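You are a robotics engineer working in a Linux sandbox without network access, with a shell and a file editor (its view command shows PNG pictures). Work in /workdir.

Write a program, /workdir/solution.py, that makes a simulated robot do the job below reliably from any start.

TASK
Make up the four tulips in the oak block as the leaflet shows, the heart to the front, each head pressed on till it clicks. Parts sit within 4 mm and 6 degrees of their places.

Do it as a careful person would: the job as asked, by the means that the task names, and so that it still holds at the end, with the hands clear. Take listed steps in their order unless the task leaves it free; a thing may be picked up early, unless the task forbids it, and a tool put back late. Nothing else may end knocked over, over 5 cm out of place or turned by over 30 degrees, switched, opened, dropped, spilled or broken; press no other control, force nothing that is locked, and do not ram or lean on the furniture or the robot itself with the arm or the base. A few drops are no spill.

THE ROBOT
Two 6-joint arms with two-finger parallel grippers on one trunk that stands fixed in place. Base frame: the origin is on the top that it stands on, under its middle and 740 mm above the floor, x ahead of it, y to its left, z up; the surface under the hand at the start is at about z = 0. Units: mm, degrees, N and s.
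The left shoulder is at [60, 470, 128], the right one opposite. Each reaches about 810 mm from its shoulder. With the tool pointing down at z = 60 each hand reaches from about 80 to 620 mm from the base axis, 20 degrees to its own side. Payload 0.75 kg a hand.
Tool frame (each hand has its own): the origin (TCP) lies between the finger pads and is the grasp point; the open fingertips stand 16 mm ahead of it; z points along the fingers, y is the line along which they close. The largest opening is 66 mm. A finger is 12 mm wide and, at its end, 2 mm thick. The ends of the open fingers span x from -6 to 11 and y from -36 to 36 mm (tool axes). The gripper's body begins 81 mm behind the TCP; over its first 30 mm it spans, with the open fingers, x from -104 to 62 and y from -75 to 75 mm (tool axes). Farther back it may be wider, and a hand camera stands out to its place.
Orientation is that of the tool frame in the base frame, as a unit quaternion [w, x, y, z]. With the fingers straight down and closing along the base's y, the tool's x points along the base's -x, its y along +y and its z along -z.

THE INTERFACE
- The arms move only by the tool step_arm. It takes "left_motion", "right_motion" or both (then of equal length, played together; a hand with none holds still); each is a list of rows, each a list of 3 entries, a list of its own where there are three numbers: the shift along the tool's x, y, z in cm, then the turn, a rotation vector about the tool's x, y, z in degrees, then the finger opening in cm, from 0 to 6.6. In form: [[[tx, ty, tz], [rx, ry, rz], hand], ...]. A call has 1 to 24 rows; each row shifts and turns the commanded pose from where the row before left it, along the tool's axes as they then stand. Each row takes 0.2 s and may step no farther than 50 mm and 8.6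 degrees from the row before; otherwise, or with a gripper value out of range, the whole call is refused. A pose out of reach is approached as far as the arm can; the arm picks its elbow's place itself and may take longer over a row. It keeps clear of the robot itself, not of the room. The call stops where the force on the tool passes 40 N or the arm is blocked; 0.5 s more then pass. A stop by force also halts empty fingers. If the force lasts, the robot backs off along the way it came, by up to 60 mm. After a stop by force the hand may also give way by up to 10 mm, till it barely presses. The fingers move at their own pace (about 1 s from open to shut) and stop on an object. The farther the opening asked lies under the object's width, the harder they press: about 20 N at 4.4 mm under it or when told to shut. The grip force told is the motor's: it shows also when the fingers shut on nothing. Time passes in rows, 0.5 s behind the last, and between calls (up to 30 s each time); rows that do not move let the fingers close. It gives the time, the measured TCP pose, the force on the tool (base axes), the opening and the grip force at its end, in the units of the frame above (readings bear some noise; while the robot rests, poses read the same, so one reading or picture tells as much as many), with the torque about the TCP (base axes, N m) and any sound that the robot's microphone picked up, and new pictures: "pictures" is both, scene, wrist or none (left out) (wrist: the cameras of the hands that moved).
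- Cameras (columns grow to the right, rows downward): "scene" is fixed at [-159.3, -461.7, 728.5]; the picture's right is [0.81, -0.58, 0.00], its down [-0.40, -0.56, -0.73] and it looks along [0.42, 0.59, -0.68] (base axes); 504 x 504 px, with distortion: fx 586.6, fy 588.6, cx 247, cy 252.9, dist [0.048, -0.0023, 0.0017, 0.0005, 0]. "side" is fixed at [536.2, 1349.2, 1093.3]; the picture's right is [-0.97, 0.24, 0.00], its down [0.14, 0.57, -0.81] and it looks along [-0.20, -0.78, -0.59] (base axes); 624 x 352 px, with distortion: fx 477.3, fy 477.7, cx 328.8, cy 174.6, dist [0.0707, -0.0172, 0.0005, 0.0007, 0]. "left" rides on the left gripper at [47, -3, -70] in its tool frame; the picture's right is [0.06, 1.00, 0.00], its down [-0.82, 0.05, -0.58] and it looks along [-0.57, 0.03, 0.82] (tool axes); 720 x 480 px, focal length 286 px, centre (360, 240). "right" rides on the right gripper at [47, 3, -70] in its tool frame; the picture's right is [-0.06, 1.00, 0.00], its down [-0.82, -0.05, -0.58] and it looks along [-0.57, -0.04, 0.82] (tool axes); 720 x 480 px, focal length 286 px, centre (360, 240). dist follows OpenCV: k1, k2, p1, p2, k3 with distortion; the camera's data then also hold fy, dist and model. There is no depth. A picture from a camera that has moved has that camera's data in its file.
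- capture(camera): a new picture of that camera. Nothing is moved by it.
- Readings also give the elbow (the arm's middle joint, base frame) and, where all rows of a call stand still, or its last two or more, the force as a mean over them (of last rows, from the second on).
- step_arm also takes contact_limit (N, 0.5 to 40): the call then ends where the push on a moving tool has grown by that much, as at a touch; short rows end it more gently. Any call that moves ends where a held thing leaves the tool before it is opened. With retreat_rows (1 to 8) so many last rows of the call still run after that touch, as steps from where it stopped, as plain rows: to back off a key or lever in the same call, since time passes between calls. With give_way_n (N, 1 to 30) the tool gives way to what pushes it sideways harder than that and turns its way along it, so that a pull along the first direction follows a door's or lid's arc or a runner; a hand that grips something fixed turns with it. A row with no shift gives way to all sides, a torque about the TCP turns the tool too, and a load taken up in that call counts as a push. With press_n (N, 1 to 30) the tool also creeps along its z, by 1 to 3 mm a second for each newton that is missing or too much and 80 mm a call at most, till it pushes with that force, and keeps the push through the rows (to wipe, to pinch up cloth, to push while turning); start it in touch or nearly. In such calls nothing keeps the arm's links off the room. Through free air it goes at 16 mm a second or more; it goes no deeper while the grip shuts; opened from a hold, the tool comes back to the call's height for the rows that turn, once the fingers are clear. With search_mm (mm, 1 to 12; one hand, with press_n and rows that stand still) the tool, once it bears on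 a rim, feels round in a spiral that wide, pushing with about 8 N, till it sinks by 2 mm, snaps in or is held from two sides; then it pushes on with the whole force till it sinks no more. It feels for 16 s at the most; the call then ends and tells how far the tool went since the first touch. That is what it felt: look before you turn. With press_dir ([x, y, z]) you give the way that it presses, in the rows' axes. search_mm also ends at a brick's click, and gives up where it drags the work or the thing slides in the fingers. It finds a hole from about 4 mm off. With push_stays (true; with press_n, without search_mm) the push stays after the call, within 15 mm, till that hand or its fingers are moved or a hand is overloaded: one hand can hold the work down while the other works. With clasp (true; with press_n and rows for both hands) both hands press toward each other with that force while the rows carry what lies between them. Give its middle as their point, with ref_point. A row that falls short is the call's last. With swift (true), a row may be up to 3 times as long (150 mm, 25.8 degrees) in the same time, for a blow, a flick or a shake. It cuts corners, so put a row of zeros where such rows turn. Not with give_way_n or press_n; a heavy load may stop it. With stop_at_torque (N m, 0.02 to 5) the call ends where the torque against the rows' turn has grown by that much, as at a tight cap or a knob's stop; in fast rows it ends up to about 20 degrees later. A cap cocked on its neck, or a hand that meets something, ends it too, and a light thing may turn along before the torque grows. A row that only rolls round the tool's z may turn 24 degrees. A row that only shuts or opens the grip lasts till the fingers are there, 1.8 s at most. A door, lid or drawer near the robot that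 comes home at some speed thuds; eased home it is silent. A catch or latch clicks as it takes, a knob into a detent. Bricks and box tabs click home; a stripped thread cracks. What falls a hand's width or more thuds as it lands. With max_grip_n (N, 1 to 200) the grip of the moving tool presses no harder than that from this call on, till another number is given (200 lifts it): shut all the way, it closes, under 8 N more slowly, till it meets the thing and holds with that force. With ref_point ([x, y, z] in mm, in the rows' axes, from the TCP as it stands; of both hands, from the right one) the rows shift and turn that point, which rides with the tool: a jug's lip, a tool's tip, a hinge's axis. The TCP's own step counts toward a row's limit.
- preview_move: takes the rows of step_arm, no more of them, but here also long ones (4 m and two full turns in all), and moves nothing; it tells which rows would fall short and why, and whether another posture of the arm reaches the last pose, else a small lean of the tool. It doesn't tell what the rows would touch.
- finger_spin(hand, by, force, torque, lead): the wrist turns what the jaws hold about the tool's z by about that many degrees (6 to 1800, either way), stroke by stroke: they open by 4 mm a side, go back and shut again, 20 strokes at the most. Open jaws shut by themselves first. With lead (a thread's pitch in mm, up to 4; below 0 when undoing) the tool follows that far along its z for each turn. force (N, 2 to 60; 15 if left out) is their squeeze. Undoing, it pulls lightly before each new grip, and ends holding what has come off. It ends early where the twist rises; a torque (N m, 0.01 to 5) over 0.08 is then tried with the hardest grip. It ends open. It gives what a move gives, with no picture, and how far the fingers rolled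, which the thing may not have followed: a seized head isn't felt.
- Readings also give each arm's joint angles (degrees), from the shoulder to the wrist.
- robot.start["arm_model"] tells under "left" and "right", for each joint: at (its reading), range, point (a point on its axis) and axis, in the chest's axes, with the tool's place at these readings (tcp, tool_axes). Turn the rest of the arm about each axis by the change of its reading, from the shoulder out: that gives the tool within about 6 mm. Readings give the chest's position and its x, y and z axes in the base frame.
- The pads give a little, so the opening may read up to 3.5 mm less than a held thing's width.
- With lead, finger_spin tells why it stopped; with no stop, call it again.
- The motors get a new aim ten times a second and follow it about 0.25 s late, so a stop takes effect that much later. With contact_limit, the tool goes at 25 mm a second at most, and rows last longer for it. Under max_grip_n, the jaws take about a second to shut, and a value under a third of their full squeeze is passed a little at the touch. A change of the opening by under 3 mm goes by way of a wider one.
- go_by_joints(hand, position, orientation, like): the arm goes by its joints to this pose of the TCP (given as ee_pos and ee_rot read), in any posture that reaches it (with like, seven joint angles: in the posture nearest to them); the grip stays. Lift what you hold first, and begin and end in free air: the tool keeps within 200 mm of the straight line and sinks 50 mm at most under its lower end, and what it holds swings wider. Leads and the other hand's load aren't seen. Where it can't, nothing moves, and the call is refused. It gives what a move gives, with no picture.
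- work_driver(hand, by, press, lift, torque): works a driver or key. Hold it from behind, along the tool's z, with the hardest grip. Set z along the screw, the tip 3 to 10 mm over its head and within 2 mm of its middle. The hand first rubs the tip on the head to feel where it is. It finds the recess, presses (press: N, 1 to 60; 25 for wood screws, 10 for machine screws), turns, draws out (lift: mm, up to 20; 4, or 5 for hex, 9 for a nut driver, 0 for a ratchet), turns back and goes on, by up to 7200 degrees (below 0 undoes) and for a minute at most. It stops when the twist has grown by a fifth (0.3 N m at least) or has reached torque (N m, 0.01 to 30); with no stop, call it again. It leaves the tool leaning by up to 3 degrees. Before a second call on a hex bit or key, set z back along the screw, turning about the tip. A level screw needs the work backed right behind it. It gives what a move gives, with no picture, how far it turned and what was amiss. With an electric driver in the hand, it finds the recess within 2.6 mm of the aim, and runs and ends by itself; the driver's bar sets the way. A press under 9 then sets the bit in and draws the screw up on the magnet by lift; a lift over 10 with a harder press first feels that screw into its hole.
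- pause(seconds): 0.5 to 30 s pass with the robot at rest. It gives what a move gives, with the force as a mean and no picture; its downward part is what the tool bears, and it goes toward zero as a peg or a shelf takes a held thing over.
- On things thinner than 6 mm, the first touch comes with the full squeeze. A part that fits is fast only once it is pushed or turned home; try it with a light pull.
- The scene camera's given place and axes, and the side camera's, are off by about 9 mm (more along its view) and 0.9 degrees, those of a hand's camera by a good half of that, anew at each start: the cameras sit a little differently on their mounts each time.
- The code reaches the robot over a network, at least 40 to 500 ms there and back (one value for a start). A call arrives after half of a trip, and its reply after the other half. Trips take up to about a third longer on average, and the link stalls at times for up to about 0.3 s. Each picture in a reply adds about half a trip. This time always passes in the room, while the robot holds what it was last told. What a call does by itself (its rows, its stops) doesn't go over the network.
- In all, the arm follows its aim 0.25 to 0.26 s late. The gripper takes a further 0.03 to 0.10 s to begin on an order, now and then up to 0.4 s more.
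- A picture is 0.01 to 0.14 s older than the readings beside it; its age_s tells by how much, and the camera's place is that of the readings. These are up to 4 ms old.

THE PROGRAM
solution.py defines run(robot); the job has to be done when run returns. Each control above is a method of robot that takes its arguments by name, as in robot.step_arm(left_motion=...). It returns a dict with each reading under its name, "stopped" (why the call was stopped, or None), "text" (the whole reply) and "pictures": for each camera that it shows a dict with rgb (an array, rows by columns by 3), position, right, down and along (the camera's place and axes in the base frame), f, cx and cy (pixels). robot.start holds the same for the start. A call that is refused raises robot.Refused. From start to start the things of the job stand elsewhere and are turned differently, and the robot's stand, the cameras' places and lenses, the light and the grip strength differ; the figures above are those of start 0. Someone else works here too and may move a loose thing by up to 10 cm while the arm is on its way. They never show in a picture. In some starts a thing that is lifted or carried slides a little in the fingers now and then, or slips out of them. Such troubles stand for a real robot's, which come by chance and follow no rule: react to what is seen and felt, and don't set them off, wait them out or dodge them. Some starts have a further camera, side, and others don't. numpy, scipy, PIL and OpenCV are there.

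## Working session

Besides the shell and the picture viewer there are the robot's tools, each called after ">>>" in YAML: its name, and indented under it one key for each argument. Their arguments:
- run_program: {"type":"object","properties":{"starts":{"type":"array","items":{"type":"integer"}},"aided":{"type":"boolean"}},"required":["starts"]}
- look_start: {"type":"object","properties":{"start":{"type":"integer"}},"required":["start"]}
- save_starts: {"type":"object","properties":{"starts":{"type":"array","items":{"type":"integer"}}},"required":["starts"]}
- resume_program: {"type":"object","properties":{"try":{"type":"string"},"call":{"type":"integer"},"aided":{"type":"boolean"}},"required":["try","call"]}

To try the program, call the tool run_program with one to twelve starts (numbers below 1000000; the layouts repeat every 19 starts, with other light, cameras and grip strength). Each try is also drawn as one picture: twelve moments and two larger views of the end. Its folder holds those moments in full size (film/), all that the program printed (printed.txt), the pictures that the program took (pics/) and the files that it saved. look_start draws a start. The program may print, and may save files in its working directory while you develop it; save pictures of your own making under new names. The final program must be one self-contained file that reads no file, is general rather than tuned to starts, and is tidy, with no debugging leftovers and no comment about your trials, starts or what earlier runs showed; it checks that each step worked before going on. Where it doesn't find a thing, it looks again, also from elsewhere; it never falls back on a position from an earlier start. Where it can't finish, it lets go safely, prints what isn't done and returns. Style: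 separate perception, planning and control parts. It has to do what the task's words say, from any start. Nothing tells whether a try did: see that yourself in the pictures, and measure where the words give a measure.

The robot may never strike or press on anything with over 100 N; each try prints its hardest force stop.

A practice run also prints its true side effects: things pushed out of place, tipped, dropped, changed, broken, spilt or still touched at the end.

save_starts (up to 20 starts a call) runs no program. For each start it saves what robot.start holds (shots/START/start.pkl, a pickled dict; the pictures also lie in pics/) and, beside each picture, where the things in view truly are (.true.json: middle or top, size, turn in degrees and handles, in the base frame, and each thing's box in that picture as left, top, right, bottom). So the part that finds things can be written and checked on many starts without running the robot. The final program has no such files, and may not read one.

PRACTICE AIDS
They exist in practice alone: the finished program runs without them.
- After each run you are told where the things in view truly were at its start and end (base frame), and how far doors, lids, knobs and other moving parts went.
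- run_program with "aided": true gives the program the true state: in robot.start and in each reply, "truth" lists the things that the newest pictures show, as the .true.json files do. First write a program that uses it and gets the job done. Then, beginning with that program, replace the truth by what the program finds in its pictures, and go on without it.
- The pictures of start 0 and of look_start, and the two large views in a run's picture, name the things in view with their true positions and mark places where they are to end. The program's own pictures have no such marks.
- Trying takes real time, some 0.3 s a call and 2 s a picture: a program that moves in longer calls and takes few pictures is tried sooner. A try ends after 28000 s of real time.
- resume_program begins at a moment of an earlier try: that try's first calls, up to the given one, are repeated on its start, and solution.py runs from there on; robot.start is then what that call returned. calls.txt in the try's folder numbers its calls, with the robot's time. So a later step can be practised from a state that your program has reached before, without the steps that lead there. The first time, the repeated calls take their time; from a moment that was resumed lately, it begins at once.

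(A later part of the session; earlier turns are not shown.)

```bash
cd /workdir; sed -n 308,345p w/s6_job.py; cat w/s4_control.py
```

```text
        rig.park(rig.right)
        besides = {arm: end_hand(block, hold, arm.side, pitch, 7.0) for arm, pitch in zip(rig.arms, steps[0][1])}
        for arm, beside in besides.items():
            rig.grip(arm, 0.0, 10.0)
            rig.travel(arm, backed(beside, 32))
        if not holes_agree(rig.look(*rig.arms), place(block, HOLES)):
            raise Trouble("the block has been moved")
        for arm, beside in besides.items():
            rig.slide(arm, beside, pace=8.0)
            rig.settle(arm, beside, 1.5, weights=(1.0, 1.0, 1.0), tries=2)
        try:
            squeeze = max(10.0 - self.setbacks, 7.0)
            for force in (0.0, squeeze / 2, squeeze):
                carry(steps[:1], force)
            grip, lead = inverse(span()) @ block, np.zeros(3)
            note("squeezed", grip, rig.left.force, rig.right.force, rig.left.tool[:3, 3], rig.right.tool[:3, 3])
            for (start, before), (goal, pitches) in zip(steps, steps[1:]):
                shares, within = (1 / 3, 2 / 3, 1.0), 1.0 if goal is steps[-1][0] else 1.6
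                # The block lags behind the hands' commands, so these lead it.
                for _ in range(4):
                    carry([(shifted(between(start, goal, share), lead * (1, 1, 0)) @ flat_frame(0, 0, lead[2]),
                            np.add(before, np.subtract(pitches, before) * share)) for share in shares], squeeze)
                    reached, shares = span() @ grip, (1.0, 1.0)
                    lag = np.r_[goal[:2, 3] - reached[:2, 3], bearing((inverse(reached) @ goal)[:3, 0])]
                    note("lag", lag, lead, rig.left.force, rig.right.force)
                    lead = np.clip(lead + 0.6 * lag, (-14.0, -14.0, -7.0), (14.0, 14.0, 7.0))
                    if length(lag * (0.3, 0.3, 1.0)) < within:
                        break
            self.table.put_block(span() @ grip)
            carry([(self.table.block, pitches)] * 2, 0.0, 6.0)
        finally:
            for arm in rig.arms:
                rig.slide(arm, backed(arm.tool, 32), pace=9.0, learn=0.3)


# =============================================================================================
# The job: the leaflet's steps
# =============================================================================================


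# =============================================================================================
# Control: soft, sticky joints under a controller that takes steps of the tool
# =============================================================================================

class Arm:
    """One arm: where it is, what it was last told, and what it carries."""

    # How far the command must lead a joint to move it against friction, and its N m per degree.
    FRICTION = np.array([0.12, 0.85, 0.35, 0.04, 0.1, 0.0])
    STIFFNESS = np.array([2.5, 4.8, 5.3, 1.1, 1.25, 0.5])
    # How far a joint gives way to gravity, in degrees for a N m.
    DROOP = np.array([0.0, -0.28, 0.0, 0.7, 0.4, 0.0])
    # The controller passes over very small steps unless a little roll comes with them.
    WIGGLE = np.array([0.0, 0.0, 0.0, 0.0, 0.0, 0.8])

    def __init__(self, side, start):
        self.side = side
        self.model = ArmModel(side, start)
        self.read = self.model.start_joints
        self.aim = self.read.copy()
        self.opening = self.width = WIDE_OPEN
        self.squeeze = 200.0
        self.sag, self.trend = np.array([0.0, -1.3, 0.0, 0.0, 0.0, 0.0]), np.zeros(6)
        self.part, self.held, self.source = None, None, None
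        self.force = np.zeros(3)

    @property
    def joints(self):
        return self.model.true_joints(self.read)

    @property
    def tool(self):
        return self.model.tool(self.joints)

    @property
    def load(self):
        return NO_BALLS if self.part is None else place_balls(self.held, self.part.bulk)

    @property
    def holds(self):
        """Whether the fingers still span the part that they took."""
        return self.part is not None and self.width > 0.5 * self.part.width

    @property
    def foot(self):
        """The held part's foot in the tool frame."""
        return self.held[:3, 3]

    @property
    def body(self):
        return arm_balls(self.model, self.joints, self.width, self.load)

    def strain(self, joints, force, point=(0.0, 0.0, 0.0)):
        """What to add to the command for the hand to push with this force at a point of the tool."""
        return np.degrees(force @ self.model.rates(joints, point)) / 1000.0 / self.STIFFNESS

    def rest(self, read):
        """The command under which the joints stay at these read angles without strain."""
        return read - self.sag - self.DROOP * self.model.loads(read)

    def aims_along(self, path):
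        """Commands that take the joints along a path of read angles, leading each against its friction."""
        aims = []
        for before, after in zip([self.read] + path, path):
            ways = np.sign(after - before) * (np.abs(after - before) > 0.02)
            self.trend = np.where(ways, ways, self.trend)
            aims.append(self.rest(after) + ways * self.FRICTION)
        return aims

    def step_toward(self, goal, point, weights):
        """The best small step toward these true joint angles, for the place of a point of the tool.

        The big joints move jerkily, so they stay stuck where the wrist can make up for them.
        """
        error = goal - self.joints
        rates = np.vstack([self.model.rates(self.joints, point) * np.array(weights)[:, None],
                           0.3 * self.model.chain(self.joints)[2].T])
        options = []
        for big in itertools.product((False, True), repeat=3):
            free = np.array(big + (True,) * 3)
            step = np.zeros(6)
            step[free] = np.linalg.lstsq(rates[:, free], rates @ error, rcond=None)[0]
            jerks = free * np.sqrt(self.FRICTION) * np.where(step * self.trend > 0, 0.07, 0.2) * length(rates.T)
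            options.append((length(np.r_[rates @ (error - step), jerks]), step))
        return min(options, key=lambda option: option[0])[1]

    def rows_to(self, aim):
        """Rows that take the command to these read angles, none longer than a row may be."""
        before, after = self.model.chain(self.aim)[0], self.model.chain(aim)[0]
        step = inverse(before) @ after
        rotation = turn_vector(step)
        if length(step[:3, 3]) > 48 or length(rotation) > 8.4 or np.abs(aim - self.aim).max() > 16:
            return self.rows_to((self.aim + aim) / 2) + self.rows_to(aim)
        self.aim = aim
        return [[(step[:3, 3] / 10).tolist(), rotation.tolist(), self.opening / 10]]


class Rig:
    """Both arms and their cameras."""

    def __init__(self, robot, scene):
        self.robot, self.scene = robot, scene
        self.left, self.right = Arm("left", robot.start), Arm("right", robot.start)
        self.arms = self.left, self.right
        self.models = self.left.model, self.right.model
        self.snaps = 0

    def other(self, arm):
        return self.right if arm is self.left else self.left

    def arm_of(self, model):
        return self.left if model is self.left.model else self.right

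    def take_in(self, reply):
        for arm in self.arms:
            arm.read = arm.model.joints_in(reply)
            arm.width = reply[arm.side + "_gripper_width"]
            arm.force = np.array(reply[arm.side + "_force"])
        self.snaps += any(line.startswith("heard") and ("snap" in line or "click" in line) for line in reply["text"].splitlines())
        return reply

    def send(self, aims, **options):
        """Plays lists of commands, by arm, together."""
        rows = {arm: [] for arm in aims}
        for k in range(max(map(len, aims.values()))):
            for arm, some in aims.items():
                rows[arm] += arm.rows_to(some[min(k, len(some) - 1)])
            for arm in aims:
                rows[arm] += arm.rows_to(arm.aim) * (max(map(len, rows.values())) - len(rows[arm]))
        for k in range(0, max(map(len, rows.values())), 24):
            motions = {arm.side + "_motion": some[k:k + 24] for arm, some in rows.items()}
            reply = self.take_in(self.robot.step_arm(**motions, **options))
            if reply["stopped"] or "now the measured one" in reply["text"]:
                for arm in aims:
                    arm.aim = arm.read.copy()
                self.take_in(self.robot.pause(seconds=1.5))
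                raise Trouble(reply["stopped"] or "an arm fell short")

    def follow(self, arm, path, learn=0.0):
        """Takes an arm along true joint angles; learn is the share of its miss that is put down to sag."""
        path = [arm.model.read_joints(joints) for joints in path]
        last = path[-1] - ([arm.read] + path)[-2]
        aims, rest = arm.aims_along(path), arm.rest(path[-1])
        self.send({arm: aims + [aim + arm.WIGGLE * way for aim in (aims[-1], rest) for way in (1, -1)] + [rest]})
        NOTES.append((LOG[-1]["n"], "follow", arm.side, path[-1], arm.read, last, arm.sag.copy(), learn, len(path)))
        telling = (np.abs(last) > 0.02) | (np.arange(6) > 2)
        arm.sag += learn * telling * np.clip(arm.read - path[-1], -1.0, 1.0)

    def carry(self, poses, forces):
        """Takes both tools through lists of poses together, each pushing with its list of forces."""
        aims = {}
        for arm in self.arms:
            path = [arm.model.read_joints(self.joints_for(arm, pose)) for pose in poses[arm]]
            some = [aim + arm.strain(joints, force) for aim, joints, force in zip(arm.aims_along(path), path, forces[arm])]
            aims[arm] = some + [some[-1] + arm.WIGGLE, some[-1]]
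        self.send(aims)

    def space(self, arm, opening=None, load=None, ignore=(), other=None):
        """The arm's room. other stands for the other arm's body where that is to be elsewhere."""
        obstacles = self.scene.obstacles(ignore, self.other(arm).body if other is None else other)
        return Space(arm.model, obstacles, arm.width if opening is None else opening,
                     arm.load if load is None else load)

    def joints_for(self, arm, pose):
        joints = arm.model.reach(pose, arm.model.SPARE)
        if joints is None:
            raise Trouble(f"the {arm.side} arm can't reach a pose")
        return joints

    def travel(self, arm, pose):
        """Goes to a pose by any free path."""
        self.follow(arm, self.space(arm).route(arm.joints, self.joints_for(arm, pose)), 0.5)

    def visit(self, arm, poses):
        """Goes to each of these poses to which there is a path, and yields there."""
        for pose in poses:
            try:
                self.travel(arm, pose)
            except NoRoom:
                continue
            yield pose

    def park(self, arm):
        """Takes a hand out of the other's way."""
        side = 1.0 if arm is self.left else -1.0
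        pose = frame(hand_axes(-30 * side, 0), (260.0, 370.0 * side, 270.0))
        if length(arm.tool[:3, 3] - pose[:3, 3]) > 40:
            self.travel(arm, pose)

    def line(self, arm, poses, pace):
        """The joint path that takes the tool through the poses in straight steps of this length."""
        path = []
        for a, b in zip([arm.tool] + list(poses), poses):
            span = max(length(b[:3, 3] - a[:3, 3]), 2.5 * length(turn_vector(inverse(a) @ b)))
            shares = np.linspace(0, 1, int(span / pace) + 2)[1:]
            path += [self.joints_for(arm, between(a, b, share)) for share in shares]
        return path

    def slide(self, arm, *poses, pace=12.0, learn=0.7):
        self.follow(arm, self.line(arm, poses, pace), learn)

    def draw_back(self, arm, ignore):
        """Draws an open hand straight back from a part, as far as there is room."""
        distance = self.space(arm, ignore=[ignore.name]).retreat(arm.tool)
        self.slide(arm, backed(arm.tool, 12.0), backed(arm.tool, distance), pace=9.0)

    def nudge(self, arm, pose, point, weights=(1.0, 1.0, 0.4), learn=0.5):
        """One small move that brings a point of the tool toward where this pose has it."""
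        self.follow(arm, [arm.joints + arm.step_toward(self.joints_for(arm, pose), point, weights)], learn)

    def settle(self, arm, pose, within, point=(0.0, 0.0, 0.0), weights=(1.0, 1.0, 0.4), tries=5):
        """Nudges the joints until a point of the tool is where this pose has it."""
        for _ in range(tries):
            note("settle", place(arm.tool, point) - place(pose, point))
            if length((place(pose, point) - place(arm.tool, point)) * weights) < within:
                return
            self.nudge(arm, pose, point, weights)

    def rub(self, arm, point, radius):
        """Circles a point of the tool by the wrist alone, and keeps up whatever push there is."""
        rates = arm.tool[:3, :3].T @ arm.model.rates(arm.joints, point)[:, 3:5]
        steps = [np.linalg.lstsq(rates, heading(60 * k) * (1.5, 1.0, 0.0) * radius, rcond=None)[0] for k in range(12)]
        self.send({arm: [arm.aim + np.r_[0.0, 0.0, 0.0, step, 0.0] for step in steps] + [arm.aim] * 2})

    def press(self, arm, most, deepest):
        """Presses the held part straight down, harder and harder, until it snaps or has sunk so far."""
        snaps, rest, start = self.snaps, arm.aim, place(arm.tool, arm.foot)
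        for force in np.arange(2.5, most + 0.1, 2.5):
            gone = place(arm.tool, arm.foot) - start
            if self.snaps > snaps or -gone[2] > deepest:
                break
            rest = rest + arm.step_toward(self.joints_for(arm, shifted(arm.tool, gone * (-0.7, -0.7, 0.0))), arm.foot, (1.0, 1.0, 0.7))
            aim = rest + arm.strain(arm.joints, -Z * force, arm.foot)
            self.send({arm: [aim + arm.WIGGLE, aim]})
            note("press", force, place(arm.tool, arm.foot) - start, arm.force, self.snaps - snaps)

    def relax(self, arm):
        self.send({arm: [(arm.aim + arm.rest(arm.read)) / 2] + [arm.rest(arm.read)] * 2})

    def grip(self, arm, opening, force=200.0):
        """Moves the fingers alone and returns the opening that they come to."""
        if (opening, force) != (arm.opening, arm.squeeze):
            arm.opening, arm.squeeze = float(opening), force
            self.send({arm: [arm.aim] * 2}, max_grip_n=force)
        return arm.width

    def prepare(self, arm, opening=WIDE_OPEN):
        """Gets an empty hand ready for work: the other one out of its way, its fingers set where they have room to move."""
        self.park(self.other(arm))
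        spaces = [self.space(arm, width) for width in np.linspace(arm.width, opening, 4)]
        if opening != arm.opening and min(space.clearance(arm.joints) for space in spaces) < 8.0:
            poses = (shifted(backed(arm.tool, back), Z * up) for up in (30, 60, 100, 150) for back in (0, 40))
            if next(self.visit(arm, (pose for pose in poses if min(space.room([pose]) for space in spaces) > 15.0)), None) is None:
                self.park(arm)
        self.grip(arm, opening)

    def look(self, *arms):
        """New pictures from the cameras of these arms, at rest."""
        still = {arm.side + "_motion": arm.rows_to(arm.aim) for arm in arms}
        reply = self.take_in(self.robot.step_arm(pictures="wrist", **still))
        hands = {arm: [place(arm.tool, solid) for solid in hand_solids(arm.width)] for arm in self.arms}
        views = [View(arm.model, reply, hands[self.other(arm)]) for arm in arms]
        return views if len(arms) > 1 else views[0]
```

```bash
cd /workdir; sed -n 1,330p w/s3_planning.py
```

```text
# =============================================================================================
# Planning: clearances, postures and paths
# =============================================================================================

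class HandShape:
    """The hand at one opening: its solids' face planes, and points all over them."""

    def __init__(self, opening):
        solids = hand_solids(opening)
        # The body keeps a little more distance than the fingers.
        margins = [0.0] * 4 + [4.0] * len(BODY_SOLIDS)
        planes = [np.unique(ConvexHull(solid).equations.round(4), axis=0) - (0, 0, 0, margin)
                  for solid, margin in zip(solids, margins)]
        self.planes = np.vstack(planes)
        self.firsts = np.cumsum([0] + [len(p) for p in planes[:-1]])
        points = np.vstack([along(a, b, 30.0) for solid in solids for a, b in itertools.combinations(solid, 2)])
        inner = points[np.unique(np.round(points / 16), axis=0, return_index=True)[1]]
        tips = [along(solid[a], solid[b], 6.0)[1:5] for solid in solids[:4:2] for a, b in ((0, 2), (1, 3), (0, 4), (1, 5), (2, 6), (3, 7))]
        points = np.vstack(solids + tips + [inner])
        self.balls = balls(points, np.where(points[:, 2] < -60, 4.0, 0.0))

    def distances(self, points):
        """No more than the distances of points in the tool frame from the hand."""
        return np.maximum.reduceat(points @ self.planes[:, :3].T + self.planes[:, 3], self.firsts, 1).min(1)


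@functools.cache
def hand_shape(opening):
    return HandShape(opening)


def link_balls(model, joints):
    _, (shoulder, _, elbow, wrist, _, _), _ = model.chain(joints)
    return np.vstack([balls(np.linspace(shoulder, elbow, 7)[2:], 48.0), balls(np.linspace(elbow, wrist, 9), 40.0)])


def arm_balls(model, joints, opening, load=NO_BALLS):
    """Balls all over an arm, with the margin that the other arm keeps."""
    hand = place_balls(model.tool(joints), np.vstack([hand_shape(round(opening)).balls, load]))
    return np.vstack([link_balls(model, joints), hand]) + (0, 0, 0, 10.0)


class Scene:
    """What the arms must keep clear of: boxes and groups of balls, by name."""

    def __init__(self):
        self.boxes, self.balls = {}, {}
        self.balls["trunk"] = np.vstack([balls(along((0, 0, 20), (0, 0, 70), 25), 68.0),
                                         balls(along((0, 0, 100), (0, 0, 700), 30), 40.0)])
        self.put_box("table", frame(origin=(300, 0, -50)), (1000, 1000, 50))
        for side in (1, -1):
            self.put_box(f"base {side}", frame(origin=(40, 470 * side, 0)), (105, 100, 70))

    def put_box(self, name, pose, half, rim=False):
        self.boxes[name] = pose, np.array(half, float)
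        if rim:
            corners = rectangle(*half)
            self.balls[name] = balls(place(pose, np.vstack([corners, rim_of(corners, 10.0)[0]])), 0.0)

    def put_block(self, pose):
        self.put_box("block", pose, (*BLOCK_HALF, BLOCK_TOP), rim=True)

    def put_part(self, part, pose):
        self.balls[part.name] = place_balls(pose, part.bulk)

    def drop(self, name):
        self.boxes.pop(name, None)
        self.balls.pop(name, None)

    def obstacles(self, ignore=(), extra=NO_BALLS):
        boxes = [box for name, box in self.boxes.items() if name not in ignore]
        groups = [group for name, group in self.balls.items() if name not in ignore]
        return Obstacles(boxes, np.vstack(groups + [extra]))


class Obstacles:
    def __init__(self, boxes, some_balls):
        self.balls = some_balls
        into = np.array([inverse(pose)[:3] for pose, _ in boxes]).reshape(-1, 4)
        self.axes, self.origins = into[:, :3].T, into[:, 3]
        self.halves = np.array([half for _, half in boxes]).ravel()

    def from_boxes(self, some):
        beyond = (np.abs(some[:, :3] @ self.axes + self.origins) - self.halves).reshape(len(some), -1, 3)
        outside = np.maximum(beyond, 0.0)
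        distances = np.sqrt(np.einsum("ijk,ijk->ij", outside, outside)) + np.minimum(beyond.max(-1), 0.0)
        return distances.min(1, initial=1e3) - some[:, 3]

    def from_balls(self, some):
        a, b = some[:, :3], self.balls[:, :3]
        squares = (a * a).sum(1)[:, None] + (b * b).sum(1) - 2 * a @ b.T
        return (np.sqrt(np.maximum(squares, 0.0)) - self.balls[:, 3]).min(1, initial=1e3) - some[:, 3]

    def gaps(self, some):
        """How far each of these balls is from the nearest obstacle."""
        return np.minimum(self.from_boxes(some), self.from_balls(some))


class Space:
    """The room that one arm has, with its hand at one opening and with what it carries."""

    LEVERS = np.radians([650.0, 650.0, 500.0, 230.0, 260.0, 130.0])

    def __init__(self, model, obstacles, opening, load=NO_BALLS):
        self.model, self.obstacles, self.load = model, obstacles, load
        self.hand = hand_shape(round(opening))

    def clearance(self, joints):
        tool, obstacles = self.model.tool(joints), self.obstacles
        hand = (self.hand.distances(place(inverse(tool), obstacles.balls[:, :3])) - obstacles.balls[:, 3]).min()
        links, load = link_balls(self.model, joints), place_balls(tool, self.load)
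        least = min(hand, obstacles.from_boxes(place_balls(tool, self.hand.balls)).min(),
                    obstacles.gaps(np.vstack([links, load])).min())
        return min(least, Obstacles([], links[:9]).from_balls(load).min(initial=1e3))

    def room(self, poses, needed=-1e3):
        """The least clearance along these tool poses, or the first that is less than needed."""
        path, least = [self.model.reach(pose) for pose in poses], 1e3
        if any(joints is None for joints in path):
            return -1e3
        for joints in path:
            least = min(least, self.clearance(joints))
            if least < needed:
                break
        return least

    def sweep(self, a, b, margin):
        """Steps along the straight joint path, short ones near things; None unless it keeps margin(joints)."""
        span = max(np.abs(b - a) @ self.LEVERS, 1e-6)
        steps, share, clearance = [], 0.0, self.clearance(a)
        while share < 1.0:
            share = min(1.0, share + np.clip(2.0 * clearance, 10.0, 110.0) / span)
            steps.append(a + (b - a) * share)
            clearance = self.clearance(steps[-1])
            if clearance < margin(steps[-1]):
                return None
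        return steps

    def escape(self, joints):
        """A joint path by which the hand gains room, in small steps, until it has enough or can get no more."""
        path, steps = [joints], 7.0 * unit(np.delete(box_corners(*[(-1, 0, 1)] * 3), 13, 0))
        while (room := self.clearance(path[-1])) < 20.0:
            tool = self.model.tool(path[-1])
            near = [self.model.reach(shifted(tool, step), self.model.SPARE) for step in steps]
            best = max((other for other in near if other is not None and np.abs(other - path[-1]).max() < 8),
                       key=self.clearance, default=path[-1])
            if self.clearance(best) < room + 1.5:
                break
            path.append(best)
        return path

    def route(self, start, goal):
        """A free joint path that ends in ever shorter steps."""
        first, last = self.escape(start), self.escape(goal)
        path = first + self.link(first[-1], last[-1]) + last[-2::-1]
        return path[1:-1] + [goal + (path[-2] - goal) * share for share in (0.4, 0.1, 0.0)]

    def link(self, start, goal):
        """Free steps from one posture to another, straight if they can be, else by way of random postures."""
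        ends = [(joints, min(0.8 * room, room - 1.5)) for joints in (start, goal) for room in [self.clearance(joints)]]

        def margin(joints):
            """Near its ends the path may come as close to things as the ends do."""
            return min(8.0 + 120.0 * growth, *(room + growth * (np.abs(joints - end) @ self.LEVERS) for end, room in ends))

        random, growth = np.random.default_rng(0), 0.1
        trees = [[start]], [[goal]]
        way = [start, goal] if self.sweep(start, goal, margin) else None
        for attempt in range(900):
            if way:
                break
            growth = 0.1 * 0.995 ** attempt
            share = random.choice([0.0, 0.5, 1.0, random.uniform()])
            lifted = self.model.reach(shifted(self.model.tool(start + (goal - start) * share),
                                              random.normal((-15, 0, 50), 25 + attempt / 7)))
            if lifted is None:
                continue
            via = np.clip(lifted + random.normal(0, attempt / 35, 6), self.model.LOW, self.model.HIGH)
            if self.clearance(via) < margin(via) + 5:
                continue
            joined = []
            for tree in trees:
                nearest = sorted(tree, key=lambda branch: np.abs(branch[-1] - via) @ self.LEVERS)[:2] + tree[:1]
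                branch = next((branch for branch in nearest if self.sweep(branch[-1], via, margin)), None)
                if branch:
                    tree.append(branch + [via])
                    joined.append(branch)
            if len(joined) == 2:
                way = joined[0] + [via] + joined[1][::-1]
        if not way:
            raise NoRoom(f"the {self.model.side} arm has no free path")
        return [step for a, b in zip(way, way[1:]) for step in self.sweep(a, b, lambda _: -1e3)]

    def retreat(self, tool):
        """How far the hand can be drawn straight back."""
        return max(itertools.takewhile(lambda distance: self.room([backed(tool, distance)]) > 1.0, (36.0, 48.0, 60.0)),
                   default=RETREAT)


def aim_camera(model, target, azimuth, pitch, distance, raised=12.0):
    """The tool pose from which the camera sees the target at this distance, raised over the fingers' direction."""
    axes = hand_axes(azimuth, pitch)
    sight = turn(-Y * raised) @ Z
    return frame(axes, target - axes @ (model.mount[:3, 3] + sight * distance))


def most_varied(features, count):
    """The numbers of as many rows as asked for that differ as much as they can."""
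    chosen = [int(length(features - features.mean(0)).argmax())] if len(features) else []
    while len(chosen) < min(count, len(features)):
        chosen.append(int(length(features[:, None] - features[chosen]).min(1).argmax()))
    return chosen


def easy_views(space, target, pitches, distances, raised=12.0):
    """Tool poses for pictures of a place that are free and don't twist the wrist far, with their joints."""
    poses = [aim_camera(space.model, target, *way, raised) for way in itertools.product(range(-180, 180, 20), pitches, distances)]
    reached = [(pose, space.model.reach(pose)) for pose in poses]
    return [(pose, joints) for pose, joints in reached if joints is not None and abs(joints[5]) < 125
            and abs(joints[3]) < 75 and joints[4] > 25 and space.clearance(joints) > 18]


def varied_views(space, target, count):
    """Tool poses for pictures of a place, in postures that differ as much as they can."""
    ways = easy_views(space, target, (-30, -15, 0, 15, 30, 45, 55), (200, 260))
    chosen = most_varied(np.array([joints * (1, 1, 1, 1, 1, 0.4) for _, joints in ways]).reshape(-1, 6), count)
    return [ways[k][0] for k in sorted(chosen, key=lambda k: -ways[k][1][5])]


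def overhead_views(space, target, count):
    """Tool poses for wide pictures of a place from as high above it as can be, with the hand turned differently."""
    ways = easy_views(space, target, (-15, 0, 15, 30), (270, 310, 350))
    eyes = np.array([(pose @ space.model.mount)[:3, 3] - target for pose, _ in ways]).reshape(-1, 3)
    sides = np.array([pose[:3, 1] for pose, _ in ways]).reshape(-1, 3)
    return [ways[k][0] for k in spread_out(sides, 0.4 * length(eyes[:, :2]) - eyes[:, 2], 0.6, count, 0.0)]


def survey_views(space, target, distance, count, azimuth=None):
    """Tool poses for pictures of a place from different sides; with azimuth, the hand heads roughly that way."""
    for farther in (0, 50, 110):
        ways = easy_views(space, target, (-40, -30, -15, 0, 15), [distance + farther], 16.0)
        ways = [way for way in ways if azimuth is None or abs(wrap(bearing(-way[0][:3, 0]) - azimuth)) < 42]
        if len(ways) >= 3 * count:
            break
    chosen = most_varied(np.array([(pose @ space.model.mount)[:3, 3] for pose, _ in ways]).reshape(-1, 3), count)
    return [ways[k][0] for k in sorted(chosen, key=lambda k: ways[k][1][5])]


def close_views(space, target, pitches, seen, row, count):
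    """Tool poses for close pictures of a thing on the block, from sides where nothing in seen hides it."""
    ways = []
    for pose, _ in easy_views(space, target, pitches, (150, 185)):
        eye = (pose @ space.model.mount)[:3, 3]
        own_side = backed(pose, ArmModel.HAND)[1, 3] * space.model.mirror < 40
        if own_side and abs(unit((eye - target) * (1, 1, 0)) @ row) < 0.95 and seen.gaps(balls(along(target, eye, 6.0)[3:], 5.0)).min() > 0:
            ways.append((pose, unit(eye - target) * (1.0, 1.0, 0.7)))
    return [ways[k][0] for k in most_varied(np.array([sight for _, sight in ways]).reshape(-1, 3), count)]


def sight_is_free(eye, point, obstacles, hand, tool):
    """Whether nothing but the last few millimetres round a point lies between it and a camera."""
    sight = along(point + unit(eye - point) * 9.0, eye, 4.0)
    return min(obstacles.gaps(balls(sight, 0.0)).min() - 2.0, hand.distances(place(inverse(tool), sight)).min() - 3.0) > 0


def hidden_share(eye, points, obstacles):
    """The share of these points that balls hide from a camera."""
    sights = np.linspace(points + unit(eye - points) * 10.0, eye, 20)
    return (obstacles.from_balls(balls(sights.reshape(-1, 3), 0.0)).reshape(len(sights), -1).min(0) < 4.0).mean()


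def watching_poses(space, seat, holder, tool, opening, seen, row):
    """Yields the poses, the best first, from which one hand's camera can watch the other work at a seat.

    The view should cross that of the holder's own camera, whose hand is at this tool pose. No things
    in seen may hide the seat, and the view must not run along the row of stems.
    """
    point = seat.pose[:3, 3]
    own = bearing(point - (tool @ holder.mount)[:3, 3])
    options = []
    for azimuth, steeper, distance, raised in itertools.product(range(-180, 180, 8), (-8, 0, 10, 20), (150, 180, 215, 255), (12, 28)):
        crossing = abs(wrap(azimuth - own))
        if 35 < crossing < 145 and abs(heading(azimuth) @ row) < 0.955:
            pose = aim_camera(space.model, point, azimuth, 90 - seat.elevation - steeper - raised, distance, raised)
            joints = space.model.reach(pose)
            if joints is not None:
                cost = abs(crossing - 98) / 25 + abs(steeper - 2) / 10 + distance / 40 + max(0.0, abs(joints[3]) - 90) / 30
                options.append((cost, pose, joints))
    hand, eyes = hand_shape(round(opening)), []
    for _, pose, joints in sorted(options, key=lambda option: option[0]):
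        eye = (pose @ space.model.mount)[:3, 3]
        if (all(angle_between(eye - point, other - point) > 12 for other in eyes)
                and sight_is_free(eye, point, seen, hand, tool) and space.clearance(joints) > 12):
            eyes.append(eye)
            yield pose


# A way to hold a part: the pads meet its axis at a height, so deep in the hand's z. The fingers are
# pitched from its axis and head along spin; cost tells how little it suits the job. A hand that comes
# so far aside wedges one finger in beside the part, and draws it to the middle as the fingers close.
Grasp = namedtuple("Grasp", "height pitch spin depth cost aside", defaults=[0.0])


def hand_on(grasp):
    """The tool's pose in the part's frame."""
    return frame(hand_axes(grasp.spin, grasp.pitch), Z * grasp.height) @ frame(origin=(-PAD_MIDDLE, grasp.aside, -grasp.depth))


def off_flats(angle):
    """How far a hand that heads at this angle from a leaf is from closing on two flats of its collar."""
    return abs(angle % COLLAR_FLATS - COLLAR_FLATS / 2)


def grasps_for(part, spin_wanted=0.0):
    """Grasps with which a part may be put on its seat."""
    spins = np.arange(-180.0, 180.0, 7.5)
    if isinstance(part, Stem):
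        ways = list(itertools.product((52, 56, 61), (8, 11, 13))) + list(itertools.product((56, 61, 66), [FINGER_TIPS]))
        return [Grasp(h, p, s, d, abs(h - 34) / 12 + abs(p - 56) / 6 + abs(d - 8) / 5 + 6.0 * (d == FINGER_TIPS))
                for h, (p, d), s in itertools.product(range(20, 39, 2), ways, spins)]
    if isinstance(part, Head):
        return [Grasp(h, p, s, d, abs(h - 29) / 5 + abs(p - 42) / 12 + abs(d - 2) / 5)
                for h, p, s, d in itertools.product((26, 29, 32), (15, 25, 35, 42, 50, 60, 70, 80), spins, (2, 6, 10))]
    return [Grasp(h, p, s, d, abs(h - 9) / 4 + abs(p - 58) / 14 + abs(d - 9) / 4 + abs(wrap(s - spin_wanted)) / 120 + off_flats(s) / 25)
            for h, p, s, d in itertools.product((7, 9, 11), (20, 30, 38, 45, 51, 58, 66, 73, 80), spins, (9, 12))]


def loose_grasps_for(part):
```

```bash
cd /workdir; sed -n 330,645p w/s3_planning.py
```

```text
def loose_grasps_for(part):
    """Grasps of any kind, with which a part can at least be taken out of a tight place."""
    if isinstance(part, Stem):
        heights, depths = np.arange(15.0, part.shoulder - 10.0, 15.0), (11, FINGER_TIPS)
    else:
        heights, depths = ((23, 29, 35), (4, 9, 13)) if isinstance(part, Head) else ((3, 6, 9, 12), (10, 13))
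    middle, wedging = np.mean(heights), 7.0 + 0.15 * part.width
    return [Grasp(h, p, s, d, abs(h / middle - 1.0) * 2 + d / 5 + abs(a) / 3, a)
            for h, p, s, d, a in itertools.product(heights, range(0, 181, 15), np.arange(-180.0, 180.0, 11.25), depths,
                                                   (0.0, 5.0, -5.0, wedging, -wedging))]


def backed(tool, distance):
    return tool @ frame(origin=-Z * distance)


def best_grasp(space, part, grasps, to_beat, later_cost):
    """The score and the grasp with the most room and the least cost, now and later; None unless it beats a score."""
    options = []
    for grasp in grasps:
        tool = part.pose @ hand_on(grasp)
        joints = space.model.reach(tool) if tool[2, 2] < -0.45 and abs(tool[2, 1]) < 0.5 else None
        if joints is not None:
            options.append((grasp.cost + 3 * abs(tool[2, 1]) + max(0.0, abs(joints[3]) - 70) / 40 + max(0.0, 52 - joints[2]) / 7, grasp, tool))
    best = None
    for cost, grasp, tool in sorted(options, key=lambda option: option[0]):
        needed = max(-1.0, to_beat + cost)
        if needed >= 4.0:
            break
        poses = [backed(tool, distance) for distance in (0, 8, 16, 26, 38, APPROACH)] + [shifted(tool, Z * z) for z in (22, 45)]
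        room = min(4.0, space.room(poses, needed))
        if room > needed:
            score = room - 2.0 * max(0.0, 1.0 - room) - cost - later_cost(grasp)
            if score > to_beat:
                to_beat, best = score, (score, grasp)
    return best


# A place for a part: the frame of the hole's mouth or the pin's tip, how far below it the part's foot must
# get and should get, the heading that the part should have (or None), and from how high up to watch it.
Seat = namedtuple("Seat", "pose least most heading elevation")
# A way onto a seat: the tool's pose with the part's foot at the seat, and how much deeper it has room to go.
Way = namedtuple("Way", "cost tool depth")
APPROACH, HOVER, RETREAT = 50.0, 14.0, 24.0


def seat_for(part, block, number):
    """The seat of a stem, a leaf or a head at one hole of the block."""
    hole, rise = frame(origin=place(block, HOLES[number])), STEM_LENGTHS[number] - HOLE_DEPTH
    if isinstance(part, Stem):
        return Seat(hole, 11.0, HOLE_DEPTH - 4.0, None, 38.0)
    if isinstance(part, Leaf):
        return Seat(shifted(hole, Z * rise), 18.0, rise - 2.0, bearing(block[:3, 0]) + LEAF_DIRECTIONS[number], 8.0)
    return Seat(shifted(hole, Z * rise), SOCKET_HEIGHT + 2.0, SOCKET_HEIGHT + 2.0, None, 5.0)


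def final_pose(part, seat):
    depth = HOLE_DEPTH if isinstance(part, Stem) else PIN_LENGTH if isinstance(part, Head) else seat.pose[2, 3] - BLOCK_TOP
    return seat.pose @ flat_frame(0.0, 0.0, seat.heading or 0.0, -depth)


def ways_onto(space, seat, held, spacing=6):
    """Yields the ways in which the hand can put what it holds on a seat, let go and draw back."""

    def room(tool, depth, distances=(0.0, RETREAT)):
        return space.room([backed(shifted(tool, -Z * depth), distance) for distance in distances], 1.0)

    for spin in range(-180, 180, spacing):
        tool = flat_frame(*seat.pose[:2, 3], spin, seat.pose[2, 3]) @ inverse(held)
        above = space.room([shifted(tool, Z * gap) for gap in (0.0, HOVER, 2 * HOVER)], 1.0)
        if above > 1.0 and room(tool, seat.least) > 1.0:
            depths = np.linspace(seat.least, seat.most, int((seat.most - seat.least) / (1.5 * spacing)) + 2)[1:]
            depth = max(itertools.takewhile(lambda depth: room(tool, depth) > 1.5, depths), default=seat.least)
            joints = space.model.reach(tool)
            cost = (min((seat.most - depth) / 8, 6.0) + 6.0 - min(above, room(tool, (seat.least + depth) / 2), 6.0)
                    + (room(tool, depth, (40.0, 60.0)) < 1.0) * 2.0
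                    + max(0.0, abs(joints[3]) - 80) / 30 + max(0.0, 60 - joints[2]) / 4 + max(0.0, 32 - joints[4]) / 8)
            yield Way(cost + (0.0 if seat.heading is None else abs(wrap(spin - seat.heading)) / 50), tool, depth)


def collar_hand(foot, azimuth, pitch):
    """The tool pose that holds the collar of a leaf on its stem."""
    return shifted(hand_on(Grasp(9.5, pitch, azimuth, 12.0, 0.0)), foot)


def strokes_within(low, high, direction, angle):
    """The hand's first and last azimuth in each of the strokes that turn a leaf from a direction by an angle.

    Fingers that close on the collar's flats bring the leaf into line with them, so strokes begin there if they can.
    """
    strokes, (start, end) = [], (low, high) if angle > 0 else (high, low)
    while not strokes or abs(angle) > 0.1:
        flats = [azimuth for azimuth in direction + COLLAR_FLATS * np.arange(-15.5, 16.0) if low <= azimuth <= high]
        first = max(flats, key=lambda flat: min(abs(end - flat), abs(angle)) - 0.01 * abs(flat - (low + high) / 2), default=start)
        if abs(end - first) < min(abs(angle) - 0.1, (high - low) / 4):
            first = start
        step = math.copysign(min(abs(angle), abs(end - first)), angle)
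        strokes.append((first, first + step))
        direction, angle = direction + step, angle - step
    return strokes


def best_swing(space, foot, direction, angle):
    """The cost, the pitch and the strokes of the best way to turn a leaf from a direction by an angle."""
    options, azimuths = [], np.arange(-88.0, 272.0, 4.0)
    for pitch in (48.0, 54.0, 60.0, 65.0):
        free = [space.room([backed(collar_hand(foot, azimuth, pitch), distance) for distance in (0.0, RETREAT)], 2.0) > 2.0
                for azimuth in azimuths]
        for is_free, run in itertools.groupby(zip(free, azimuths), key=lambda pair: pair[0]):
            run = [azimuth for _, azimuth in run]
            if is_free and len(run) > 2:
                strokes = strokes_within(run[0], run[-1], direction, angle)
                unsure = off_flats(strokes[-1][1] - direction - angle) > 1.0
                straight = max(0.0, 50.0 - min(space.model.reach(collar_hand(foot, azimuth, pitch))[2] for azimuth in (run[0], run[-1])))
                options.append((len(strokes) / 2 + 3.0 * unsure + 20.0 / (run[-1] - run[0]) + straight / 20, pitch, strokes))
    return min(options, default=None)


class Planner:
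    """Plans how parts get to their seats, with the other arm out of the way. whim() is added to the costs."""

    def __init__(self, models, scene, block, whim=lambda: 0.0):
        self.models, self.scene, self.block, self.whim = models, scene, block, whim

    def space(self, model, opening, ignore=(), extra=NO_BALLS):
        return Space(model, self.scene.obstacles(ignore, extra), opening)

    def pick(self, parts, seat=None, grasps=None):
        """The best arm, part and grasp, of those with which a part can be put on the seat."""
        options, grasps = [], grasps or grasps_for(parts[0], -(seat and seat.heading or 0.0))
        give = 0.2 * any(grasp.aside for grasp in grasps)
        for model, part in itertools.product(self.models, parts):
            at_seat = self.space(model, part.width + 10.0, [part.name])
            others = Obstacles([], self.scene.obstacles([part.name, "block", "board", "pegs"]).balls)

            @functools.cache
            def seat_cost(height, pitch, depth):
                held = inverse(hand_on(Grasp(height, pitch, 0.0, depth, 0.0)))
                return min((way.cost / 3 for way in ways_onto(at_seat, seat._replace(heading=None), held, 12)), default=1e4)

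            def later_cost(grasp):
                eye = (backed(part.pose @ hand_on(grasp), APPROACH) @ model.mount)[:3, 3]
                hidden = hidden_share(eye, place(part.pose, part.probes[:, :3]), others)
                return 5.0 * hidden + (seat_cost(grasp.height, grasp.pitch, grasp.depth) if seat else 0.0)

            far = length(model.shoulder - part.last_seen) / 150
            itself = place_balls(part.pose, part.bulk) - (0.0, 0.0, 0.0, give * part.width)
            best = best_grasp(self.space(model, part.width + 14.0, [part.name], itself), part,
                              [grasp._replace(cost=grasp.cost + self.whim()) for grasp in grasps],
                              max((option[0] + far for option in options), default=-1e3), later_cost)
            if best:
                options.append((best[0] - far, model, part, best[1]))
        if not options:
            raise NoRoom(f"there is no room to grasp the {parts[0].name}")
        note("grasp", [(option[0], option[1].side, option[2].name, list(option[3])) for option in options[-1:]])
        return options[-1][1:]

    def laying(self, model, part, held):
        """The tool pose that has a held part low over a clear place on the table, crosswise to the robot if it can be."""
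        space, things = self.space(model, part.width + 10.0), self.scene.obstacles(["table"])
        spots = box_corners(range(170, 431, 20), range(-200, 201, 20), [15.0])
        costs = length(spots - (260.0, -60.0 * model.mirror, 15.0)) / 6 - np.minimum(things.gaps(balls(spots, 0.0)), 90.0)
        options = []
        for k, azimuth, pitch in itertools.product(spread_out(spots, costs, 40.0, 10, 1e3), range(-180, 180, 20), range(-45, 61, 15)):
            tool = frame(hand_axes(azimuth, pitch))
            bulk, hand = place_balls(tool @ held, part.bulk), place_balls(tool, space.hand.balls)
            lift = max((bulk[:, 3] - bulk[:, 2]).max(), (hand[:, 3] - hand[:, 2]).max() + 2.5)
            shift = np.r_[spots[k, :2] - bulk[:, :2].mean(0), lift]
            gap = things.gaps(bulk + np.r_[shift, 0.0]).min()
            if gap > 8.0:
                cost = bulk[:, 2].mean() + lift + (costs[k] - min(gap, 50.0)) / 4 + abs(pitch) / 15 + 25.0 * abs((tool @ held)[0, 2])
                options.append((cost + self.whim(), shifted(tool, shift)))
        for _, tool in sorted(options, key=lambda option: option[0]):
            if space.room([tool, backed(tool, RETREAT), shifted(tool, Z * 45)], 1.0) > 1.0:
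                return tool
        raise NoRoom(f"there is no room to put the {part.name} down")

    def fitting(self, model, part, held, seat):
        """The best way onto a seat that the other hand can watch, and some poses to watch it from."""
        watcher, seen = next(other for other in self.models if other is not model), self.scene.obstacles(["block"])
        for way in sorted(ways_onto(self.space(model, part.width + 10.0), seat, held), key=lambda way: way.cost + self.whim())[:12]:
            high, low = shifted(way.tool, Z * 2 * HOVER), shifted(way.tool, -Z * way.depth)
            swept = [arm_balls(model, model.reach(pose, model.SPARE), part.width + 10.0, place_balls(held, part.bulk))
                     for pose in (high, way.tool, between(way.tool, low, 0.5), low)]
            watches = watching_poses(self.space(watcher, WIDE_OPEN, extra=np.vstack(swept)), seat, model,
                                     shifted(way.tool, Z * HOVER / 2), part.width, seen, self.block[:3, 0])
            watches = list(itertools.islice(watches, 3))
            if watches:
                return way, watches
        raise NoRoom(f"there is no room to fit the {part.name}")

    def swings(self, leaf, foot, direction, angle):
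        """For each arm that can turn a threaded leaf: the cost, the arm, the pitch and the strokes."""
        options = [(best_swing(self.space(model, leaf.width + 11.0, [leaf.name]), foot, direction, angle), model) for model in self.models]
        if not any(best for best, _ in options):
            raise NoRoom(f"there is no room to turn the {leaf.name}")
        return [(best[0] + self.whim(), model, *best[1:]) for best, model in options if best]


def rehearse(models, scene, block, stems, leaves, heads):
    """How much would be amiss with the block at this pose: 1 for each part that has to be shifted first, 3 if it has no plan."""
    planner, done, amiss = Planner(models, copy.deepcopy(scene), block), [], 0
    planner.scene.put_block(block)
    for number, parts in [(k, [stems[k]]) for k in STEM_ORDER] + [(k, leaves) for k in LEAF_ORDER] + [(k, [heads[k]]) for k in HEAD_ORDER]:
        parts = [part for part in parts if part.pose is not None and part not in done]
        if not parts:
            continue
        part, seat = parts[0], seat_for(parts[0], block, number)
        try:
            try:
                model, part, grasp = planner.pick(parts, seat)
                planner.scene.drop(part.name)
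                planner.fitting(model, part, inverse(hand_on(grasp)), seat)
            except NoRoom as trouble:
                note("rehearsal", block[:2, 3], len(done), str(trouble))
                amiss += 1
                part = planner.pick(parts, grasps=loose_grasps_for(part))[1]
            if isinstance(part, Leaf):
                planner.swings(part, final_pose(part, seat)[:3, 3], seat.heading, 0.0)
        except NoRoom as trouble:
            note("rehearsal", block[:2, 3], len(done), str(trouble))
            amiss += 2
        planner.scene.put_part(part, final_pose(part, seat))
        done.append(part)
    return amiss


# The block is turned between the shut fingers of both hands. A hold tells at which end (+1 or -1 along
# the block) the left hand is, and which hand, if any, is rolled by half a turn.
Hold = namedtuple("Hold", "left_end rolled")
BLOCK_PLACE = np.array([352.0, 5.0])


def end_hand(block, hold, side, pitch, gap=0.0):
    """The tool pose at which the back of a finger bears on the top edge of one end of the block."""
    end = hold.left_end if side == "left" else -hold.left_end
    axes = hand_axes(bearing(block[:3, 0] * hold.left_end) - 90.0, pitch, 180.0 if hold.rolled == side else 0.0)
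    return frame(axes, place(block, (end * (BLOCK_HALF[0] + 9.0 + gap), 0.0, BLOCK_TOP))) @ frame(origin=(-PAD_MIDDLE, 0.0, 2.0))


class BlockPlanner:
    """Searches a grid of the block's poses for a way to bring it, heart to the front, where both arms can work."""

    STEPS = np.array([12.0, 12.0, 7.5])
    HOLDS = [Hold(end, rolled) for end in (1, -1) for rolled in (None, "left", "right")]

    def __init__(self, spaces, obstacles, block):
        self.spaces, self.obstacles, self.block = spaces, obstacles, block
        # Places at which not all parts could be fitted.
        self.shunned = []
        rim = np.vstack([rectangle(*BLOCK_HALF), rim_of(rectangle(*BLOCK_HALF), 10.0)[0]])
        self.rim = balls(np.vstack([rim + Z * 5, rim + Z * 30]), 0.0)
        self.first = 0, 0, round(wrap(bearing(block[:3, 0]) - HEART_TO_FRONT) / self.STEPS[2]) % 48
        self.gap, self.pitches = functools.cache(self.gap), functools.cache(self.pitches)
        self.least = min(6.0, self.gap(self.first) - 1.0)

    def pose(self, cell):
        return flat_frame(*(np.r_[self.block[:2, 3], HEART_TO_FRONT] + cell * self.STEPS))

    def gap(self, cell):
        return self.obstacles.gaps(place_balls(self.pose(cell), self.rim)).min()

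    def pitches(self, cell, hold):
        """The least pitches at which the hands have room at the ends of the block, or None."""
        block, found = self.pose(cell), []
        if block[1, 0] * hold.left_end < -0.3:
            return None
        for space in self.spaces:
            tools = ((pitch, *(end_hand(block, hold, space.model.side, pitch, gap) for gap in (0.0, 8.0)))
                     for pitch in (0, 10, 20, 30, -12, -24, 40))
            found.append(next((pitch for pitch, on, off in tools if space.room([backed(off, 32), off, on], 2.0) > 2.0), None))
            if found[-1] is None:
                return None
        return found

    def unfitness(self, cell):
        """How ill a cell suits the rest of the job."""
        spot = self.pose(cell)[:2, 3]
        shunned = sum(max(0.0, 1.0 - length(spot - other) / 28.0) * 140.0 for other in self.shunned)
        return length((spot - BLOCK_PLACE) * (0.7, 1.0)) + 2.0 * max(0.0, 16.0 - self.gap(cell)) + shunned

    def search(self):
        """The cells and holds from the block's pose to the best place that it can be brought to."""
        x, y = np.rint((BLOCK_PLACE - self.block[:2, 3]) / self.STEPS[:2]).astype(int)
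        places = sorted(((x + i, y + j, 0) for i in range(-12, 10) for j in range(-6, 14)), key=self.unfitness)
        goal = next((cell for cell in places if self.gap(cell) > self.least and any(self.pitches(cell, hold) for hold in self.HOLDS)), places[0])

        def still_to_go(cell):
            return 1.6 * (12.0 * (abs(cell[0] - goal[0]) + abs(cell[1] - goal[1])) + 15.0 * min(cell[2], 48 - cell[2]))

        queue, done = [(0.0, 0.0, k, ((self.first, hold),)) for k, hold in enumerate(self.HOLDS)], {}
        numbers = itertools.count(len(queue))
        while queue and len(done) < 4000:
            _, cost, _, way = heapq.heappop(queue)
            cell, hold = way[-1]
            if way[-1] in done or self.gap(cell) < self.least or not self.pitches(cell, hold):
                continue
            done[way[-1]] = way
            if cell == goal:
                break
            cost += max(0.0, 20.0 - self.gap(cell)) + max(map(abs, self.pitches(cell, hold))) / 5
            moves = [((cell[0] + i, cell[1] + j, (cell[2] + k) % 48), hold, length(np.multiply((i, j, k), (12, 12, 15))))
                     for i, j, k in itertools.product((-1, 0, 1), repeat=3)]
            for next_cell, next_hold, price in moves + [(cell, other, 120.0) for other in self.HOLDS]:
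                if (next_cell, next_hold) not in done:
                    heapq.heappush(queue, (cost + price + still_to_go(next_cell), cost + price, next(numbers), way + ((next_cell, next_hold),)))
        ways = [way for (cell, _), way in done.items() if cell[2] == 0]
        if not ways:
            raise NoRoom("there is no room to turn the block")
        return min(ways, key=lambda way: self.unfitness(way[-1][0]) + len(way) / 100)

    def first_stroke(self, way):
        """The first hold of a way, and the block's poses and the hands' pitches while it lasts."""
        hold = way[0][1]
        cells = [cell for cell, _ in itertools.takewhile(lambda step: step[1] == hold, way)]
        return hold, [(self.pose(cell), self.pitches(cell, hold)) for cell in cells]
```

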